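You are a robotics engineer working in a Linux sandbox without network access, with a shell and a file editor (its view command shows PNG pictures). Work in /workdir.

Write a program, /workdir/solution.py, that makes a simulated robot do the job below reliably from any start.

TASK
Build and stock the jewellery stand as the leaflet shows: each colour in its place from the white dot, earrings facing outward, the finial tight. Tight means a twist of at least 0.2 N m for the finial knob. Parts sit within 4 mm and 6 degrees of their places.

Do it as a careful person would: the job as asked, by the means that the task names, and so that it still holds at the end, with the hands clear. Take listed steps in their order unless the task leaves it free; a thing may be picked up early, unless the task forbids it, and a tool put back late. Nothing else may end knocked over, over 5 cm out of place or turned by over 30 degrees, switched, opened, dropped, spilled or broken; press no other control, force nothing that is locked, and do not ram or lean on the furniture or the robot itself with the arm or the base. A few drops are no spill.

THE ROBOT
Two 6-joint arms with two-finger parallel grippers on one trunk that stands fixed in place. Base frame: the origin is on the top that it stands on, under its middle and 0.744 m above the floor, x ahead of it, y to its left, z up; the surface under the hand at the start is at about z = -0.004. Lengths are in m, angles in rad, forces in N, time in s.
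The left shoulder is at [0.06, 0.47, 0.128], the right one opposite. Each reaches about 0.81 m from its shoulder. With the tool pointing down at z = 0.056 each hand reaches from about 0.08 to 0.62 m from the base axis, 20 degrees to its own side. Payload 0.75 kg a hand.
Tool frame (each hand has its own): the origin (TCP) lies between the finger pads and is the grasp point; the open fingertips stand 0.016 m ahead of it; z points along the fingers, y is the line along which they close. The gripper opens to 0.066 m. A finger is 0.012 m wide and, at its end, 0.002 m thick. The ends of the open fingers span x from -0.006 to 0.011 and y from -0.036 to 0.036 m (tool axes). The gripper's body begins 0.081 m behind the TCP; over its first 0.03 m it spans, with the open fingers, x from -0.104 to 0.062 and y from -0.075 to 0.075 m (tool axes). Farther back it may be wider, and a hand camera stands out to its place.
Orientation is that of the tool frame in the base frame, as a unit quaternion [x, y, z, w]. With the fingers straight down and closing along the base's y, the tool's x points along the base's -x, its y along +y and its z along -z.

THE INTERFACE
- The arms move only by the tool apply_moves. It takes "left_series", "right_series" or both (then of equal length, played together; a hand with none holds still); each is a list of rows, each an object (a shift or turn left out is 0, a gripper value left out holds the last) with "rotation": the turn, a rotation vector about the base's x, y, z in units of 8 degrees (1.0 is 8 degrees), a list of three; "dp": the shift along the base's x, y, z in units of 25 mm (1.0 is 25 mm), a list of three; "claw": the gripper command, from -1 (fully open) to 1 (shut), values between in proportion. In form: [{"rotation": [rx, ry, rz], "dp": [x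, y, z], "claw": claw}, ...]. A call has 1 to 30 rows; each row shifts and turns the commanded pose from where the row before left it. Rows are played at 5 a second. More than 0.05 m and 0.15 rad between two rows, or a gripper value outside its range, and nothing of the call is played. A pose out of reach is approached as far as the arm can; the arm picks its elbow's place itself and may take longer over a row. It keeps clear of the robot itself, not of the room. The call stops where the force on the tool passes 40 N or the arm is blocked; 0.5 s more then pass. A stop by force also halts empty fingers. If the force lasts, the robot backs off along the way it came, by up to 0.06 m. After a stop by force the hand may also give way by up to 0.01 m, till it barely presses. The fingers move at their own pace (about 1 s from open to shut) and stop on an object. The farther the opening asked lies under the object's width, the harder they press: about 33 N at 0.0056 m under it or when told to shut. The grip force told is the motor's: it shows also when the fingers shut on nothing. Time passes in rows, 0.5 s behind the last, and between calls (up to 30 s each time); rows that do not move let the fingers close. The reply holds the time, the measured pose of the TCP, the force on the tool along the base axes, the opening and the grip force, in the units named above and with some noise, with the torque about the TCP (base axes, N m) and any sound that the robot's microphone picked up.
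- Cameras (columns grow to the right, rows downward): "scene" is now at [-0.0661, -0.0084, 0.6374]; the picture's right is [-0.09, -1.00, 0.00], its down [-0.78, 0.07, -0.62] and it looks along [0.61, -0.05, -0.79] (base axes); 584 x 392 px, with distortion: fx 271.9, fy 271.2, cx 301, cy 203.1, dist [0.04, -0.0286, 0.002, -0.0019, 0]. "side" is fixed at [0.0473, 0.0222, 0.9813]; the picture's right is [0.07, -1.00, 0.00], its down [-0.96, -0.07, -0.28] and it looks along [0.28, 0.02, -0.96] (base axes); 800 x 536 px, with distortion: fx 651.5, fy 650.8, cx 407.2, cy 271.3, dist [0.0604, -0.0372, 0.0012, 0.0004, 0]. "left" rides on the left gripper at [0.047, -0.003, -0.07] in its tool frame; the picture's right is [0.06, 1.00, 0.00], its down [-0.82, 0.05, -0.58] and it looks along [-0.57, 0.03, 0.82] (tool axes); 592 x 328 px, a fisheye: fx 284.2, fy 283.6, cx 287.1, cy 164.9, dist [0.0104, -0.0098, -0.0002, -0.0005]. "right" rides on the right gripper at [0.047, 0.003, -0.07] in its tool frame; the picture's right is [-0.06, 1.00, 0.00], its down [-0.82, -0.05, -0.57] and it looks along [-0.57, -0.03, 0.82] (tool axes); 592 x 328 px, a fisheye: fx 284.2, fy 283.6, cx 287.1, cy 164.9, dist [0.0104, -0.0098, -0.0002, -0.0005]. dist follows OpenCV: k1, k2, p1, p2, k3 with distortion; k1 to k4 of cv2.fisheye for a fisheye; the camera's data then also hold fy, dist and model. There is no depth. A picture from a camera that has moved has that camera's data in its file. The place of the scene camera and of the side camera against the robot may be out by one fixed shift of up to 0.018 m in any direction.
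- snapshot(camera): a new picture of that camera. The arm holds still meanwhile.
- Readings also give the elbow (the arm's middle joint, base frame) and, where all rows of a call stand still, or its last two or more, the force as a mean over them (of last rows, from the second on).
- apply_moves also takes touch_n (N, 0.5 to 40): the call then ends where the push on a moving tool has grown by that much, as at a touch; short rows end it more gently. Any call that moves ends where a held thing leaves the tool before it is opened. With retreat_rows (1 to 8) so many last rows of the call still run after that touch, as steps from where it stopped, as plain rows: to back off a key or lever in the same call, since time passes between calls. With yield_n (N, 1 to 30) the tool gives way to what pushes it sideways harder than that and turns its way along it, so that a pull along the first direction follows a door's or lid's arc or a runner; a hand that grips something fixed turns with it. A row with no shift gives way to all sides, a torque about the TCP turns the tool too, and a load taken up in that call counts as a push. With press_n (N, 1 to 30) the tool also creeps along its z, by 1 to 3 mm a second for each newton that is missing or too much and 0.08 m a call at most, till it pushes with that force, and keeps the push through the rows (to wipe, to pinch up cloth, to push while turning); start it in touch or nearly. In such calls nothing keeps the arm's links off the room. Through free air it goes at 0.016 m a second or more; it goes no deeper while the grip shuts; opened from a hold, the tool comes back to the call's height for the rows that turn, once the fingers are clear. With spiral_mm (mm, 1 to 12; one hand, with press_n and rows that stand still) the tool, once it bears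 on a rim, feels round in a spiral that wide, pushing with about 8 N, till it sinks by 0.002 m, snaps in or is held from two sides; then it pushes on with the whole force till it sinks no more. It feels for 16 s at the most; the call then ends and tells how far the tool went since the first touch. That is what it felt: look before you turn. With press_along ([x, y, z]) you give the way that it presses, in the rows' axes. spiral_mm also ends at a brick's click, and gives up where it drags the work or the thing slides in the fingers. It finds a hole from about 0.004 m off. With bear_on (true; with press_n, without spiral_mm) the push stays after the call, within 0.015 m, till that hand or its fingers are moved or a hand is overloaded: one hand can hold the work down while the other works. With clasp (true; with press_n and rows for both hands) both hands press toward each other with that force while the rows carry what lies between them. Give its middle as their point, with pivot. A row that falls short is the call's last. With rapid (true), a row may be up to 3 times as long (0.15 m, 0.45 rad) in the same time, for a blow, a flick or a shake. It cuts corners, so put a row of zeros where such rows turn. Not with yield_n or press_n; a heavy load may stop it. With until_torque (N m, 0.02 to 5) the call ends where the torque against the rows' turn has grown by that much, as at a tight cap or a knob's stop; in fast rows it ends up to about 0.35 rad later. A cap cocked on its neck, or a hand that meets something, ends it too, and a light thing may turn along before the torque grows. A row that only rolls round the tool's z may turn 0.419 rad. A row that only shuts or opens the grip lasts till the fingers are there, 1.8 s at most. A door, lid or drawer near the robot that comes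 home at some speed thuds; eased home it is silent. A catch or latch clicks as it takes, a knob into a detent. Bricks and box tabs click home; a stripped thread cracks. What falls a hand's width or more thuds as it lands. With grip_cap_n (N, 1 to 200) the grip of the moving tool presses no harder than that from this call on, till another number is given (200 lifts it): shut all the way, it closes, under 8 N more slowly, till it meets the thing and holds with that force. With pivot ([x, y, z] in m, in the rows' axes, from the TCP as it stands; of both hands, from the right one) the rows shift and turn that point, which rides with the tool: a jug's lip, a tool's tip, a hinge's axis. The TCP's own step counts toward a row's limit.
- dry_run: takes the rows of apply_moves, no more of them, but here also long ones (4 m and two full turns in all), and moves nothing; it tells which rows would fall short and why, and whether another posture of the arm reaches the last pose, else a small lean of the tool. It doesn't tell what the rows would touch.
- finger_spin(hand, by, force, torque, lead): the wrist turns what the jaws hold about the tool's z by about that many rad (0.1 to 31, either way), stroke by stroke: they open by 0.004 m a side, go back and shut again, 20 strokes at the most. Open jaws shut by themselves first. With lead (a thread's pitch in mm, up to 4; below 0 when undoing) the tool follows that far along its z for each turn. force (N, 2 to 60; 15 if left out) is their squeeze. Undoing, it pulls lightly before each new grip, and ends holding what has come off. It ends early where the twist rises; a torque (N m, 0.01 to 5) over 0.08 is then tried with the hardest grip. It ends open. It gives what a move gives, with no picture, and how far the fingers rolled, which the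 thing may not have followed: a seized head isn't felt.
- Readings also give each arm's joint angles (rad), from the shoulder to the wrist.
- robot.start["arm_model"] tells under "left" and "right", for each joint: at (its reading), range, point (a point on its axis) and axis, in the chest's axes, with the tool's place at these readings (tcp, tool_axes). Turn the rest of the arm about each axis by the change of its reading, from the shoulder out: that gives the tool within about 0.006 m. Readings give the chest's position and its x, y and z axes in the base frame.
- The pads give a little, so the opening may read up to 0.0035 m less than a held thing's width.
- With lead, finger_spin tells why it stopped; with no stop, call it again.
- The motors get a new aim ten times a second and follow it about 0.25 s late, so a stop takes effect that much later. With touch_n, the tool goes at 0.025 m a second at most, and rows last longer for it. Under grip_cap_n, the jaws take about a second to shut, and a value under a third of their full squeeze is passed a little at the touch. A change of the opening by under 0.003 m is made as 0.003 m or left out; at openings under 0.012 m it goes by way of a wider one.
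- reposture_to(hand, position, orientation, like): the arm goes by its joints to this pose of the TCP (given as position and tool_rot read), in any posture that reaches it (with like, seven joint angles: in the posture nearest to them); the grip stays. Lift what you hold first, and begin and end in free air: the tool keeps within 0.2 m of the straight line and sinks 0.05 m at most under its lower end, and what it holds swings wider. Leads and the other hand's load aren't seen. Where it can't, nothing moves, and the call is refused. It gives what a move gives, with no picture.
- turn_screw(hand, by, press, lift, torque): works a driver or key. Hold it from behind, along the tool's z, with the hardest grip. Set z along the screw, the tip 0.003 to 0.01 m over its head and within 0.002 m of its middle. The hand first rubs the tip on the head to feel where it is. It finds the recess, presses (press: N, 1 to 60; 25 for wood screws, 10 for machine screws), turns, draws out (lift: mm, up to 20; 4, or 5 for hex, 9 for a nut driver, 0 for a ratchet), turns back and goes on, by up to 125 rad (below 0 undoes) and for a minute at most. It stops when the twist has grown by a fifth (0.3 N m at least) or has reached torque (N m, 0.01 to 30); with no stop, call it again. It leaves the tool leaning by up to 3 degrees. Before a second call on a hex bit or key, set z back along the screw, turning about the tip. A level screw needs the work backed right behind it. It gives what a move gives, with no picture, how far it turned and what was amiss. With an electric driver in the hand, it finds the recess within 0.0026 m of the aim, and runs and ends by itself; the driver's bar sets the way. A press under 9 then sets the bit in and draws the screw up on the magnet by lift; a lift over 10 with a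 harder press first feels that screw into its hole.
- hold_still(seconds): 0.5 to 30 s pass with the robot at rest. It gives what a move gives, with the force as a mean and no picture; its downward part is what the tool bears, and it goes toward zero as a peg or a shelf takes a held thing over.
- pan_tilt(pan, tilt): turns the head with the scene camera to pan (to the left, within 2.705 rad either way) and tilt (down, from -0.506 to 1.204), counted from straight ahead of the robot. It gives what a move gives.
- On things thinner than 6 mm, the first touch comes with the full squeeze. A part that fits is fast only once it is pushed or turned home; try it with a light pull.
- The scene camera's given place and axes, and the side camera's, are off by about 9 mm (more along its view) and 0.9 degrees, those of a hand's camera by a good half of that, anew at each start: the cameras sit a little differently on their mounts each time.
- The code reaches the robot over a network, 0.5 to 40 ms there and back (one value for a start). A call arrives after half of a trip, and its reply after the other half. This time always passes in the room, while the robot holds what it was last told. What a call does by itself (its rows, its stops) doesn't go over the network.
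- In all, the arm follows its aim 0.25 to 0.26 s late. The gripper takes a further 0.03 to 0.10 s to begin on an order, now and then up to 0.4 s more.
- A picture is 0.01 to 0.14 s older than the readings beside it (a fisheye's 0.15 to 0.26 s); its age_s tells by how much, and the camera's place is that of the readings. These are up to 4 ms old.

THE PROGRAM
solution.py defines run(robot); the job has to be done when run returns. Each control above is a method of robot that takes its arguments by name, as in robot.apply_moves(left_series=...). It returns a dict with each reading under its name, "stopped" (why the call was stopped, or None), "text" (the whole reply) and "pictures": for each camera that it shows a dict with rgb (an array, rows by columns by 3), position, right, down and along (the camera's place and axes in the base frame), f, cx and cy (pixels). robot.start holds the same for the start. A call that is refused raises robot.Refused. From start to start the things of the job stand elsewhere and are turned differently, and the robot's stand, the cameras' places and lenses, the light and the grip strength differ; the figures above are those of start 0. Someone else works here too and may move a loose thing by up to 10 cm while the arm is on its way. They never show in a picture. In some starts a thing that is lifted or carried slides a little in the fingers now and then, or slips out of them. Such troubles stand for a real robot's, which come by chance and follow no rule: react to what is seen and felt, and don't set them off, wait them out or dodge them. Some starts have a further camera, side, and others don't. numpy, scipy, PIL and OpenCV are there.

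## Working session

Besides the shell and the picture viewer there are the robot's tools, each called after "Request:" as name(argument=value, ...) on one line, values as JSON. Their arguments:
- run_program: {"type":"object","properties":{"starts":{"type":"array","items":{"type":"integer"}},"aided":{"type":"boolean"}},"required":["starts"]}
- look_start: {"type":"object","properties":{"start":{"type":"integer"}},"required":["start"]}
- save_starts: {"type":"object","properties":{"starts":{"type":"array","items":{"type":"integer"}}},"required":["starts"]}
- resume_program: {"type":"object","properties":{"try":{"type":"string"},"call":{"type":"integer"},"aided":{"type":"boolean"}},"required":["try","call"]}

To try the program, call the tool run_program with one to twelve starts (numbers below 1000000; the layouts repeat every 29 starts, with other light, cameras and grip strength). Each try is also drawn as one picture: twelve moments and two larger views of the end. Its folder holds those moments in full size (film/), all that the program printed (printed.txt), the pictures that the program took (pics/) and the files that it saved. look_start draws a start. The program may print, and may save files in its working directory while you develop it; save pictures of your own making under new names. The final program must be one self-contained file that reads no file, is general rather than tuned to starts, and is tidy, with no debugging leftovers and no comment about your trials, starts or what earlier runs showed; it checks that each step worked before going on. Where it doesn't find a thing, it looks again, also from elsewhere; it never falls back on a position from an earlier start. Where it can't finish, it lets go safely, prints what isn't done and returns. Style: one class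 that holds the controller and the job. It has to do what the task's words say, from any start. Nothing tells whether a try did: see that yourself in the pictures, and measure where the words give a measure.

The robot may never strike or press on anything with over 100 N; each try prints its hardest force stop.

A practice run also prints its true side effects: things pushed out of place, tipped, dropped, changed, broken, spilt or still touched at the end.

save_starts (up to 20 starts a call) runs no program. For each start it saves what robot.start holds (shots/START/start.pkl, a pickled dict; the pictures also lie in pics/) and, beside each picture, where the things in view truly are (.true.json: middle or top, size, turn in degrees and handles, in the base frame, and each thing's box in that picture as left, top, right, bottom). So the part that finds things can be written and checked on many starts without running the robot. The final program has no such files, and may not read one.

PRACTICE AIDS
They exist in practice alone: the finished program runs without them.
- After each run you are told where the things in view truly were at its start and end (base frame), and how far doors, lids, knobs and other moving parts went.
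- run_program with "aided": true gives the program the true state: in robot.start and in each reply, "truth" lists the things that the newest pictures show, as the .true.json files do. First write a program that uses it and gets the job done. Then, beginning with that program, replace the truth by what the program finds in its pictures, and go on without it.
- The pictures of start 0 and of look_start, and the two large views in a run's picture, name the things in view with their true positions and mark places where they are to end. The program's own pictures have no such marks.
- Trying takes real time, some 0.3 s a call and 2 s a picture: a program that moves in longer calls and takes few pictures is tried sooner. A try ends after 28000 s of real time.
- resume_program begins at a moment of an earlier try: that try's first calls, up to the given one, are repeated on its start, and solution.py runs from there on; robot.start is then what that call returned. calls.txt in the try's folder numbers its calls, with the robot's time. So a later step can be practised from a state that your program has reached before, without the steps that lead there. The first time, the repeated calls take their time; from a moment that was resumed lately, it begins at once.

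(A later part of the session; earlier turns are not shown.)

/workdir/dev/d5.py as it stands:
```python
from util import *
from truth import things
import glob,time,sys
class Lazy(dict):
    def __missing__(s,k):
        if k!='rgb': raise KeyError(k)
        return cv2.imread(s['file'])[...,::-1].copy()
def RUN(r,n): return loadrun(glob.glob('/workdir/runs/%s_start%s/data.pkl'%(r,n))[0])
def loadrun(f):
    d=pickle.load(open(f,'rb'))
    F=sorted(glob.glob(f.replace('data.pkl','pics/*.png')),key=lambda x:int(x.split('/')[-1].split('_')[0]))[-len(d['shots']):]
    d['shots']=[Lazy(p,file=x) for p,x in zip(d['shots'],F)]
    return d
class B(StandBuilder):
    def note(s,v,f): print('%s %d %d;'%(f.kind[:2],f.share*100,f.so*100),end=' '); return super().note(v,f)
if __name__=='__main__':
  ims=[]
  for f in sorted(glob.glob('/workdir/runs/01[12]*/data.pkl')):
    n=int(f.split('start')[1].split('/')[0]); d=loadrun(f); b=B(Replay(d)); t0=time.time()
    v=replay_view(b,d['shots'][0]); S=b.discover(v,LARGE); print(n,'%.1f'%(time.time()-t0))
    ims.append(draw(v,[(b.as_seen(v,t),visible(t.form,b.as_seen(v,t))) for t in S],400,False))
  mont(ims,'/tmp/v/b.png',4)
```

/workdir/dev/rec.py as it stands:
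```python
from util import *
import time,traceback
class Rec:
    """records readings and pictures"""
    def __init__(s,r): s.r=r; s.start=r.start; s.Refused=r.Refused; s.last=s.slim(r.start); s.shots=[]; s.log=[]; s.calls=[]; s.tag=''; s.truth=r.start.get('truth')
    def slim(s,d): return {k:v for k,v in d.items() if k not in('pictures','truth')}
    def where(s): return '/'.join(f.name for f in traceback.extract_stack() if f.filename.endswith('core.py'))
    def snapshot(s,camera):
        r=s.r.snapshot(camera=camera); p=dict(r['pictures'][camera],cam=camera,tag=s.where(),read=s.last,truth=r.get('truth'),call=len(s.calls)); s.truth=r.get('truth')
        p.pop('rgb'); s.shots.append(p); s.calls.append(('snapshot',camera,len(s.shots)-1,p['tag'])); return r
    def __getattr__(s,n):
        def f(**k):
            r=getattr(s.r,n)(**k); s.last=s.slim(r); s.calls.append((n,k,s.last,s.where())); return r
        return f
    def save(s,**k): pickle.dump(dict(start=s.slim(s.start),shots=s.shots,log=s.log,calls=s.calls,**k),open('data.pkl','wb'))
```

```bash
cd /workdir; sed -n 183,244p solution.py; sed -n 1450,1745p solution.py
```

```text
def shape(step, folds, turned=(), boxes=(), marks=(), crease=0.3):
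    """A shape that looks the same in so many turns about its z; 24 stands for a round one."""
    solids, edges, flanks = [(1, *box) for box in boxes], list(marks), [np.zeros((0, 8))]
    for x, y, z0, z1 in boxes:
        edges += [oblong(x, y, z, step) for z in (z0, z1)]
        edges += [line((a, b, z0), (a, b, z1), step) for a in (-x, x) for b in (-y, y)]
    for profile in turned:
        slopes = np.r_[0, heading(np.diff(profile, axis=0)), np.pi]
        edges += [circle(r, z, step) for (r, z), bend in zip(profile, np.diff(slopes)) if bend > 0.5]
        for (r0, z0), (r1, z1) in zip(profile, profile[1:]):
            if z1 > z0:
                solids.append((0, r0, r1, z0, z1))
                flanks.append(line((r0, 0, z0), (r1, 0, z1), step))
    solids, metres = np.array(solids) * [1, MM, MM, MM, MM], [MM, MM, MM, 1, 1, 1, 1, MM]
    reach = np.where(solids[:, 0], norm(solids[:, 1:3]), solids[:, 1:3].max(1))
    return Record(solids=solids, edges=np.vstack(edges) * metres, flanks=np.vstack(flanks) * metres,
                  folds=folds, crease=crease, height=solids[:, 4].max(), radius=reach.max())


RACK_BOX, RACK_GRID = (105, 42.3, 0, 19), [(x, y) for x in (-72.4, 0, 72.4) for y in (-24, 24)]
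SHAPES = {
    "base": shape(6, 6, [[(98.6, 1.8), (98.8, 25.5)]],
                  marks=[around(oblong(2, 20.9, 24.5, 4, 1), 71.9, range(0, 360, 60)),
                         oblong(9.35, 9.35, 24.5, 3.3, 1)]),
    "post": shape(3, 4, [[(16, 18), (16, 21.5), (11, 30.5), (11, 91), (16, 99.5), (16, 103)], [(3, 191), (3, 200.7)]],
                  [(9, 9, 0, 18), (6.1, 6.1, 103, 191)]),
    "tier": shape(4, 4, [[(58.5, 1.8), (58.5, 12.1), (13, 12.1), (13, 62)]],
                  marks=[oblong(6.3, 6.3, 62, 2.7, 1), around(circle(4.2, 12.1, 3, 1), 43.9, range(45, 360, 90))]),
    "cone": shape(2, 24, [[(3.8, 0), (3.8, 10), (12.45, 10), (12.45, 16), (7.6, 16), (7.6, 25),
                           (5.6, 46.5), (3.1, 50)]]),
    "ring": shape(2, 24, [[(11.65, 0), (11.65, 10)]], marks=[circle(8.9, 10, 2)], crease=1.5),
    "sign": shape(3, 2, boxes=[(46, 11, 0, 26)], marks=[oblong(6.3, 6.3, 26, 2.3, 1)]),
    "card": shape(2, 1, boxes=[(20, 1.5, 0, 60)],
                  marks=[line((x, -1.5, z), (x, 1.5, z), 2) for x in (-20, 20) for z in (0, 60)] * 2),
    "finial": shape(2, 24, [[(9.8, 0), (9.8, 9.6), (8.5, 12), (13.4, 14.7), (13.4, 23.6), (4, 31.2)]]),
    "rack": shape(5, 2, boxes=[RACK_BOX], marks=[line((x - 20, y, 65), (x + 20, y, 65), 5) for x, y in RACK_GRID]),
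    "block": shape(5, 2, boxes=[(82, 50, 0, 23.6)]),
    "trunk": shape(50, 24, [[(62, 0), (62, 20), (50, 20), (50, 70)]]),
    "neck": shape(50, 24, [[(28, 0), (28, 380)]]),
    "pedestal": shape(50, 4, [[(70, 0), (70, 160)]], [(105, 105, 0, 50)]),
}

# The space round a pedestal in which the robot may refuse to move a hand.
GUARD = shape(50, 4, [[(122, 0), (122, 100)]], [(102, 102, 0, 75)]).solids

RING_RIM, RING_HOLE = (circle(r, 10, 3)[:, :3] * MM for r in (10.2, 8.9))
DOT = around(circle(3, 26.5, 2), 88.9, [270])[:, :3] * MM
RACK_SLOTS = frame(np.array([(x, y, 5) for x, y in RACK_GRID]) * MM)
CARD_HEAD = line((-14, 0, 53), (14, 0, 53), 3)[:, :3] * MM
EARRINGS = np.array([(x + aside, -2.5, z) for z in range(28, 37) for x in (-8.3, 8.3) for aside in (-8.3, 0, 8.3)]) * MM
HOOKS = np.array([(x + aside, -2.5, z) for z in range(42, 49) for x in (-9, -8, 8, 9) for aside in (-4, 0, 4)]) * MM


def leaflet(size):
    grid = [line((x, -1, 8), (x, -1, 256 * size), 15) for x in (-65 * size, 65 * size)]
    grid += [line((-192 * size, -1, z * size), (192 * size, -1, z * size), 15) for z in (89, 173, 256)]
    board = shape(15, 1, boxes=[(199 * size, 1, 0, 290 * size)], marks=grid, crease=0.8)
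    return board, turn(2, -90 * DEG) @ turn(0, -27 * DEG), 60 * DEG



    # Choosing how to hold a part.

    def seat(self, part):
        return Record(parent=self.the(part.parent), place=part.place, depth=part.depth)

    def place(self, seat):
        return self.pose(seat.parent) @ self.sized(seat.place)

    def gap(self, grasp):
        """The opening with which the fingers go round a part."""
        return grasp.width * self.scale + CLEAR * (0.6 if grasp.edgewise else 1)

    def rise(self, thing, seat):
        """How far the hand must go up to have the part, or else the open fingers, clear."""
        return max(seat.depth if seat else 0, thing.form.height - GRASPS[thing.kind][0].height) + 0.02

    def holds(self, thing, grasp):
        """The tool poses of a grasp in the part's axes, for each of the part's twin poses."""
        return (self.sized(grasp.pads) @ frame(-PAD)).reshape(thing.form.folds, -1, 4, 4)

    def effort(self, arm, thing, grasp, tools, rise):
        """How awkward it is to come down to each of these tool poses; infinite where it cannot be done."""
        q = np.array([self.joints(arm, raised(tools, up)) for up in (0, rise / 2, rise)])
        spare, cost, slant = slack(q).min(0), np.full(tools.shape[:-2], np.inf), abs(tools[..., 2, 1])
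        able = (spare > 0.01) & (abs(q[2] - q[0]).max(-1) < 0.9) & (slant < 0.75) & (tools[..., 2, 2] < 0.2)
        held, arm.held = arm.held, None
        room = self.room(arm, q[:, able], self.gap(grasp), [thing], floor=-0.007).min(0)
        centres, radii = self.balls(arm, q[0, able], self.gap(grasp))
        guarded = (distance(GUARD, centres - arm.shoulder[:3, 3] * [1, 1, 0]) < radii)[:, :-3].any(1)
        tilt, arm.held = np.arccos(-tools[able][:, 2, 2].clip(-1, 1)), held
        cramp = np.interp(room / MM, [-1, 4, 6, 12, 40], [20, 3, 2, 1, 0.3], left=np.inf)
        cost[able] = 0.08 / spare[able] + cramp + 2 * tilt ** 2 + 12 * slant[able] + 10 * guarded
        return cost

    def efforts(self, thing, pose, seat):
        """The efforts for a part at a pose: by arm, by twin pose, and by hold through all its grasps."""
        costs, rise = [], self.rise(thing, seat)
        for grasp in GRASPS[thing.kind]:
            holds = self.holds(thing, grasp)
            blind = holds[..., 2, 0] * BLIND_TILT.get(thing.kind, 0) > 0.05
            extra = 1.5 * blind + ((np.inf if seat else 8) if grasp.edgewise else 0)
            costs.append([self.effort(arm, thing, grasp, pose @ holds, rise) + extra for arm in self.arms])
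        return np.concatenate(costs, 2)

    def spots(self, thing, rest):
        """Seats on free spots of the table, for a part that is to rest there in a given way."""
        spots = self.rng.permutation(self.cells[norm((self.cells - [0.32, 0, 0]) * [1, 0.55, 1]) < 0.22])[::5]
        free = self.clearance(spots, [t for t in self.things if t is not thing]) - extent(thing.form, rest)
        return [Record(parent=self.table, place=frame(spots[k]) @ turn(2, 2.4 * n) @ rest, depth=0)
                for n, k in enumerate(np.argsort(-np.minimum(free, 0.04), kind="stable")[:24]) if free[k] > 0.005]

    def halts(self, thing):
        """Free seats, and spots on the table, where a part can be set down and taken anew."""
        seats = [self.seat(part) for part in PARTS if part.kind == thing.kind in ("card", "cone")]
        if thing.kind == "card":
            seats += [Record(parent=self.the("rack"), place=slot, depth=0.015) for slot in RACK_SLOTS]
            seats += [Record(parent=s.parent, place=s.place @ turn(2, np.pi), depth=s.depth) for s in seats]
        taken = np.array([self.pose(t)[:3, 3] for t in self.things if t is not thing])
        seats = [seat for seat in seats if norm(taken - self.place(seat)[:3, 3]).min() > 0.01]
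        for _, rest, _ in RESTS[thing.kind] + [tipped("finial", 1, 77, 360)] * (thing.kind == "finial"):
            if thing.kind != "card" and (lean(rest) < 0.1 or lean(self.pose(thing)) > 0.3):
                seats += self.spots(thing, rest)
        return seats

    def leg(self, start, end):
        """The effort of a move for each way to take the part, given the efforts at its two ends."""
        return start + end.min(1, keepdims=True)

    def plan(self, thing, seat):
        """The arm, grasp and hold with which to take a part, and where to: its seat, or a halt on the way there.

        After setbacks it chooses more freely. A fallen part for which there is no way is pushed a little aside."""
        here, there = self.efforts(thing, self.pose(thing), thing.seat), self.efforts(thing, self.place(seat), seat)
        ways = [(grasp, holds) for grasp in GRASPS[thing.kind] for holds in self.holds(thing, grasp).swapaxes(0, 1)]
        there[..., [grasp.edgewise for grasp, _ in ways]] = 0
        here += max(self.setbacks - 1, 0) * self.rng.random(here.shape)
        options = [(self.leg(here, there), seat)]
        for halt in self.halts(thing) if options[0][0].min() > 6 else ():
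            between = self.efforts(thing, self.place(halt), halt)
            shaky = thing.kind in ("cone", "post") and not halt.depth and lean(halt.place) < 1
            options.append((self.leg(here, between) + self.leg(between, there).min() + 5 * shaky, halt))
        costs, target = min(options, key=lambda option: option[0].min())
        if costs.min() == np.inf:
            if thing.fallen and not thing.seat:
                self.nudge(thing)
            raise RuntimeError("neither hand can bring it there")
        side, twin, index = np.unravel_index(costs.argmin(), costs.shape)
        grasp, holds = ways[index]
        return self.arms[side], grasp, holds[twin], target

    def pair(self):
        """The next part and the thing for it. Like things are shared out by effort, and the hardest goes first."""
        parts = [part for part in self.to_do if part.name == self.to_do[0].name]
        self.search(parts)
        things = self.spares(parts[0])[:len(parts)]
        if not things:
            raise RuntimeError("it cannot be found")
        if len(parts) == 1:
            return parts[0], things[0]
        here = [self.efforts(thing, self.pose(thing), thing.seat) for thing in things]
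        there = [self.efforts(things[0], self.place(seat), seat) for seat in map(self.seat, parts)]
        costs = np.array([[min(self.leg(a, b).min(), 20 + min(b.min(), 9)) for b in there] for a in here])
        row, column = max(zip(*linear_sum_assignment(costs)), key=lambda cell: costs[cell])
        return parts[column], things[row]

    # Taking a part.

    def fingers(self, arm, gap):
        self.play(arm, [arm.command], gap)

    def grips(self, arm, grasp):
        return grasp.width / 3 < arm.opening < grasp.width * self.scale + 0.003 and arm.squeeze > 0.6

    def pinch(self, arm, width):
        """Sets the fingertips lightly down beside a flat card, and shuts them bit by bit until they just hold it."""
        for _ in range(3):
            if arm.force[2] < 5:
                self.slide(arm, self.pose(arm) @ frame(UP * 0.002), 0.003, free=False)
        for lift in (0, 0.3, 0.5):
            if arm.force[2] > 2.5:
                self.slide(arm, frame(UP * lift * MM) @ self.pose(arm), free=False)
        for spare in np.arange(0.8, -2, -0.2):
            if arm.squeeze < 1.7:
                self.fingers(arm, width + 0.005)
                self.fingers(arm, width + spare * MM)

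    def clamp(self, arm, thing, grasp, hold):
        """Shuts the fingers on a part. Where they meet the hooks on a card, they take it nearer to its top."""
        self.fingers(arm, 0)
        if thing.kind == "card" and arm.opening > grasp.width + 0.0005:
            self.fingers(arm, self.gap(grasp))
            self.settle(arm, self.pose(thing) @ frame(UP * 0.002) @ hold, 0.7 * MM)
            self.fingers(arm, 0)

    def settle(self, arm, goal, height=1.3 * MM):
        """Brings the tool, or the foot of what it holds, to a pose as exactly as the arm allows."""
        foot = (self.grip(arm) if arm.held else frame())[:, 3]
        for attempt in range(10):
            if not self.slide(arm, goal, 0.005) or arm.force[2] > 13:
                raise RuntimeError("the " + arm.name + " hand was stopped")
            miss = (self.pose(arm) - goal) @ foot / (1 + 0.1 * attempt)
            if norm(miss[:2]) < 0.7 * MM and abs(miss[2]) < height:
                return

    @contextmanager
    def above(self, arm, top, gap=None):
        """Brings the tool to a pose over the work, and afterwards straight up to that level again."""
        self.travel(arm, self.joints(arm, top), gap)
        try:
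            yield
        finally:
            self.slide(arm, frame(UP * (top - self.pose(arm))[2, 3]) @ self.pose(arm), 0.005, free=False)

    def approach(self, arm, thing, hold, heights):
        """Lowers the open fingers round a thing, looking at it on the way."""
        for height in heights:
            self.doubt(thing, [0.3, 0.3, 0.1, 0, 0, 0])
            if self.measure(self.snap(arm), thing, 0.27, NUDGE) is False:
                raise RuntimeError("it is not where it was seen")
            self.settle(arm, raised(self.pose(thing) @ hold, height), 1.3 * MM + height / 4)

    def pick(self, arm, thing, grasp, hold):
        rise = self.rise(thing, thing.seat)
        with self.above(arm, raised(self.pose(thing) @ hold, rise), self.gap(grasp)):
            self.approach(arm, thing, hold, (rise / 2, 0))
            self.measure(self.snap(arm), thing)
            if grasp.edgewise:
                self.pinch(arm, grasp.width * self.scale)
            else:
                self.clamp(arm, thing, grasp, hold)
            if not self.grips(arm, grasp):
                self.fingers(arm, max(arm.opening + CLEAR, self.gap(grasp)))
                raise RuntimeError("the fingers missed it")
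            pad, wanted = self.pose(arm) @ frame(PAD), hold @ frame(PAD)
            astray = twist(inverse(pad) @ self.pose(thing) @ wanted) * [1, 0, 1, 0, 1, grasp.round]
            self.attach(thing, arm, pad @ motion(astray) @ inverse(wanted), [0.5, 0.3, 0.5, 0.6, 1, 0.6], pad)
            arm.held, arm.assured, giver = thing, False, self.other(arm)
            thing.grasp, thing.over, thing.seat = grasp, thing.seat, None
            if giver.held is thing:
                giver.held = None
                self.fingers(giver, WIDEST)
                self.slide(giver, self.pose(giver) @ frame(-UP * 0.04))
                giver.waits = giver.q
        self.check_hold(arm)

    def pushes(self, thing):
        """Tracks on which the fingertips can push a thing, each with the room that it then gains."""
        table, others = self.pose(self.table)[:3, 3], [t for t in self.things if t is not thing]
        points = carry(self.pose(thing), thing.form.edges[:, :3] * self.scale)
        middle = points.mean(0)
        for axes in turn(2, np.arange(24) * 15 * DEG)[:, :3, :3]:
            along, aside, up = ((points - middle) @ axes).T
            moved = points + np.outer([0, 0.01, 0.025, 0.04], axes[:, 0])[:, None]
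            free = np.minimum(self.clearance((moved - table) / self.scale, others), 0.03)
            for level in {0, up[np.argmin(along + abs(aside))]} if free.min() > free[0].min() - 0.002 else ():
                level = max(level + 0.002, table[2] + 0.006 - middle[2])
                track = np.array([(-0.012, 0, 0.04), (-0.012, 0, 0), (0.01, 0, 0), (0.035, 0, 0)])
                yield middle + (track + [along.min(), 0, level]) @ axes.T, free[1:].mean() - 0.2 * level

    def nudge(self, thing):
        """Pushes a thing that the fingers cannot get round a little way aside."""
        turns, options = approaches((-30, -15, 0, 15, 30), range(0, 360, 30)).reshape(-1, 4, 4), []
        for track, gain in self.pushes(thing):
            tools = frame(track[:, None] + UP * abs(turns[:, 2, :1]) * 0.003) @ turns @ frame(-PAD)
            for arm in self.arms:
                q = self.joints(arm, tools)
                able = (slack(q).min(0) > 0.05) & (abs(q[-1] - q[0]).max(-1) < 0.9)
                rooms = self.room(arm, q[:, able], 0, [thing], floor=-0.007, enough=0.007).min(0)
                options += [(gain + room + 0.002 * self.rng.random(), arm, poses)
                            for room, poses in zip(rooms, tools[:, able].swapaxes(0, 1)) if room > 0]
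        if not options:
            raise RuntimeError("neither hand can get at it")
        _, arm, (top, start, _, end) = max(options, key=lambda option: option[0])
        with self.above(arm, top, 0):
            self.settle(arm, start)
            self.slide(arm, end, 0.003, free=False)
        self.attach(thing, self.table, end @ inverse(start) @ self.pose(thing), NUDGE)
        self.forget(thing)

    def check_hold(self, arm):
        """A part that slips from the fingers right over a seat is first looked for in that seat."""
        thing = arm.held
        if thing and not self.grips(arm, thing.grasp):
            arm.held = None
            if thing.over and norm((self.pose(thing) - self.place(thing.over))[:2, 3]) < 0.008:
                self.lodge(thing, thing.over)
            else:
                self.forget(thing)
            raise RuntimeError("it slipped from the fingers")

    def lodge(self, thing, seat):
        """Notes that a part sits in a seat."""
        self.attach(thing, seat.parent, self.place(seat), PLAY[thing.kind])
        self.doubt(thing, [1.5 * (not seat.depth)] * 2 + [0] * 4)
        thing.seat, thing.fallen = seat if seat.depth else None, thing.fallen and not seat.depth

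    def meeting(self, giver, seat):
        """Joint readings with which to hold out a card, and the hold by which the other hand can then take it on."""
        card, taker, grasp, costs = giver.held, self.other(giver), GRASPS["card"][0], []
        holds, giver.waits = self.holds(card, grasp)[0], PARKED * giver.signs
        onward = np.min([self.effort(taker, card, grasp, self.place(s) @ holds, self.rise(card, s))
                         + 3 * (s is not seat) for s in [seat] + self.halts(card)], 0)
        rolls = turn(2, np.arange(12) * 30 * DEG)
        q = self.joints(giver, frame(MEETING) @ approaches((40, 55, 70))[:, :, None] @ rolls)
        q = q[slack(q) > 0.15]
        for posture in q:
            giver.waits, tools = posture, self.links(giver, posture)[-1] @ self.grip(giver) @ holds
            costs.append(self.effort(taker, card, grasp, tools, 0.03) + 0.1 / slack(posture))
        giver.waits = giver.q
        costs = np.array(costs) + onward + 6 * holds[:, 2, 0] ** 2 + 1.5 * (holds[:, 2, 0] > 0.05)
        if costs.min() == np.inf:
            raise RuntimeError("the hands cannot meet")
        return q[costs.min(1).argmin()], holds[costs.min(0).argmin()]

    def in_hand(self, view, arm, least, moved):
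        """Measures a held part, which may have slid in the fingers; a long one may have slid far lengthwise."""
        lengthwise = abs(self.grip(arm)[:3, 2]) * 40 * arm.held.form.height
        return self.measure(view, arm.held, least, moved + np.r_[lengthwise, 0, 0, 0])

    def examine(self, giver):
        """Shows a part to the other hand's camera, to see how it sits in the fingers and where any earrings hang."""
        thing, twins = giver.held, flips(giver.held.form)
        giver.waits, votes = (OFFERING if thing.kind == "card" else SHOWING) * giver.signs, np.zeros(len(twins))
        self.travel(giver, giver.waits)
        self.check_hold(giver)
        for side in np.outer((0, -2, 2), self.pose(thing)[:3, 1]):
            if side.any():
                view = self.look_at(self.middle(thing), 0.14 + thing.form.height / 2, 1, side, 1.3, [self.other(giver)])
            else:
                view = self.snap(giver)
            if self.in_hand(view, giver, 0.5, (4, 0.2, 4, 3, 14, 1)):
                votes += [earrings(view, M) for M in self.as_seen(view, thing) @ twins]
            self.doubt(thing, [2, 2, 2, 1.5, 1.5, 1.5])
        if thing.kind == "card" and thing.fallen:
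            if not votes.any():
                raise RuntimeError("its face cannot be made out")
            thing.offset = thing.offset @ twins[votes.argmax()]

    def hand_over(self, giver, seat):
        """Examines a held part. Unless a card is held by its faces at the top, the other hand takes it so.

        Gives the arm that then holds it."""
        thing = giver.held
        try:
            self.examine(giver)
            astray = norm(carry(self.grip(giver), CARD_HEAD).mean(0) - PAD) > 0.025
            if thing.kind == "card" and (thing.grasp.edgewise or astray):
                giver.waits, hold = self.meeting(giver, seat)
                self.travel(giver, giver.waits)
                self.pick(self.other(giver), thing, GRASPS["card"][0], hold)
            thing.fallen = False
        finally:
            self.park()
            giver.waits, self.active = PARKED * giver.signs, giver
        return thing.parent
```

```bash
cd /workdir; cat dev/build.sh; ls dev/src; cat dev/rp.py; cat dev/dbg.py | head -150
```

```text
#!/bin/bash
cd /workdir/dev; python - <<'P'
import glob
out=''
for f in sorted(glob.glob('src/*.py')):
    t=open(f).read().strip('\n')+'\n'
    out+=('' if not out else '\n' if t.startswith('    ') else '\n\n')+t
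open('core.py','w').write(out)
P
1_geom.py
2_shapes.py
3_vision.py
3z_job.py
4_est.py
5_move.py
6_find.py
7_hands.py
8_work.py
"""exact replay of a recorded run (same code -> same calls); hooks may watch"""
from d5 import *
class Done(Exception): pass
class Again:
    Refused=ValueError
    def __init__(s,d): s.d=d; s.start=d['start']; s.k=0
    def nxt(s,n):
        if s.k>=len(s.d['calls']): raise Done()
        c=s.d['calls'][s.k]; s.k+=1
        if c[0]!=n: raise Done('diverged at %d'%s.k)
        return c
    def snapshot(s,camera):
        s.p=s.d['shots'][s.nxt('snapshot')[2]]; return dict(pictures={camera:s.p},truth=s.p['truth'])
    def __getattr__(s,n): return lambda **k: s.nxt(n)[2]
def again(run,n,cls=StandBuilder,what='prepare'):
    d=loadrun(glob.glob('/workdir/runs/%s_start%d/data.pkl'%(run,n))[0]); b=cls(Again(d)); b.dbg=[]
    try: getattr(b,what)()
    except (Done,Unfinished) as e: print('end:',repr(e))
    return b
def pic(b,v,ts,size=400,crop=True,pad=14): return draw(v,[(b.as_seen(v,t),visible(t.form,b.as_seen(v,t),b.screens(v,t))) for t in ts],size,crop,pad)
from rec import *
TUMBLE,EAR=core.tumble,core.earrings
class D(StandBuilder):
    def P(s,*a): s.robot.log.append('%d t%.0f '%(len(s.robot.calls),s.reading['time'])+' '.join(str(x) for x in a))
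    def match(s,v,t): f=super().match(v,t); s.fs.append(f); return f
    def measure(s,v,t,least=.45,moved=None):
        s.fs=[]; a=s.as_seen(v,t); ok=super().measure(v,t,least,moved); w=s.robot.where(); M=s.as_seen(v,t); f=s.fs[0]
        if 'discover' not in w and 'calibrate' not in w and 'read_rack' not in w and 'strange' not in w:
            s.P('  see',t.kind,'/'.join('%.2f'%g.share for g in s.fs),'len%.0f sur%.1f'%(f.length,f.surprise),('MOVED' if s.fs[-1].share>max(f.share,least)+.06 else '') if ok else 'BAD',(twist(inverse(a)@M)*np.repeat([1e3,1/DEG],3)).round(1),'#%d'%(len(s.robot.shots)-1))
        if t.kind!='fingers': s.robot.shots[-1].setdefault('fits',[]).append((t.kind,M,visible(t.form,M,s.screens(v,t)).astype('f4'),ok))
        s.fs=[]; return ok
    def take(s,r):
        super().take(r); x=[l for l in r['text'].split('\n') if not l.startswith(('left','right','chest','time','head','stops so'))]
        if x: s.P('TEXT',x)
    def slide(s,arm,goal,*a,**k):
        r=super().slide(arm,goal,*a,**k); x=''; w=s.robot.where().split('/')[-1]
        if arm.held and getattr(s,'tg',None): x='rel %s tilt %.1f'%(((s.pose(arm.held)-s.place(s.tg))[:3,3]*1e3).round(1),lean(s.pose(arm.held))/DEG)
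        if w in('stroke','square'): x='M %.2f'%s.reading[arm.name+'_moment'][2]
        s.P('  '+w,'' if r else 'STOP',((s.pose(arm)-goal)[:3,3]*1e3).round(1),'F',arm.force.round(0),'o%.1f'%(arm.opening*1e3),x); return r
    def fingers(s,arm,gap,*a): super().fingers(arm,gap,*a); s.P('  fingers %.1f %.1f'%(arm.opening*1e3,s.reading[arm.name+'_gripper_force']))
    def pick(s,arm,t,g,h): s.tg=None; s.P('PICK',t.kind,t.colour,arm.name,'tilt %.0f'%(np.arctan2(h[2,0],-h[2,2])/DEG),"w%.0f h%.0f"%(g.width*1e3,g.height*1e3)); return super().pick(arm,t,g,h)
    def feel(s,arm,seat,*a): s.tg=seat; s.P('INSERT',seat.depth); return super().feel(arm,seat,*a)
    def forget(s,t): s.P('FORGET',t.kind,t.colour,s.middle(t)); return super().forget(t)
    def note_fallen(s,p,pose,V): s.P('FALLEN',p.name,pose[:3,3],'tilt %.0f'%(lean(pose)/DEG)); return super().note_fallen(p,pose,V)
    def rummage(s,p,pt,*a):
        def tum(*a): r=TUMBLE(*a); s.P('  tumble',r[:3,3],'tilt %.0f'%(lean(r)/DEG),'#%d'%(len(s.robot.shots)-1)); return r
        core.tumble=tum; s.P('RUMMAGE',p.name,pt); return super().rummage(p,pt,*a)
    def hand_over(s,*a):
        def ear(v,M): r=EAR(v,M); r and s.P('  ear %.2f'%r); return r
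        core.earrings=ear; s.P('HANDOVER'); return super().hand_over(*a)
    def nudge(s,t): s.P('NUDGE',t.kind,s.middle(t)); return super().nudge(t)
    def skew(s,k):
        r=super().skew(k); T=s.robot.truth or []; b=[t['yaw'] for t in T if 'base' in t['name']]
        s.P('SKEW',k,'%.1f'%(r/DEG),'true',[(t['yaw']-b[0]+45)%90-45 for t in T if b and any(n in t['name'] for n in('post','tier','sign'))]); return r
    def keep(s,tag):
        r=s.robot; pickle.dump({k:v for k,v in s.__dict__.items() if k not in('robot','reading')},open('state_%d.pkl'%len(r.calls),'wb')); s.P('STATE',tag); open('log.txt','w').write('\n'.join(r.log))
    def persist(s,step,n):
        def f():
            name=s.to_do[0].name if s.to_do else 'tighten'; s.keep(name)
            try: return step()
            except RuntimeError as e: s.P('TROUBLE',name,e); print('%s: %s;'%(name,e),end=' '); raise
        return super().persist(f,n)
def go(robot,what='work',cls=None,state=None):
    r=Rec(robot); cls=cls or D
    if state: b=cls.__new__(cls); b.__dict__.update(pickle.load(open('/workdir/runs/'+state,'rb'))); relink(b); b.robot=r; b.reading=robot.start if 'time' in robot.start else robot.hold_still(seconds=.5)
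    else: b=cls(r)
    try: getattr(b,what)()
    except Exception as e: b.P(traceback.format_exc()); print(repr(e),[f.name for f in traceback.extract_tb(e.__traceback__)][-4:])
    print('fitted',sum(bool(t.fitted) for t in b.things),'cpu %.0f'%time.process_time())
    open('log.txt','w').write('\n'.join(r.log)); b.robot=None; open('core_used.py','w').write(SRC)
    r.save(things=[(t.kind,t.colour,b.pose(t),t.evidence) for t in b.things],scale=b.scale)
SRC=open(core.__file__).read()

def relink(b):
    def same(p): return [x for x in PARTS if x.name==p.name and np.allclose(x.place,p.place)][0]
    for t in b.things:
        if t.fitted and t.fitted is not True: t.fitted=same(t.fitted)
    if b.task: b.task.part=same(b.task.part)
    if b.__dict__.get('want'): b.want=same(b.want)
```

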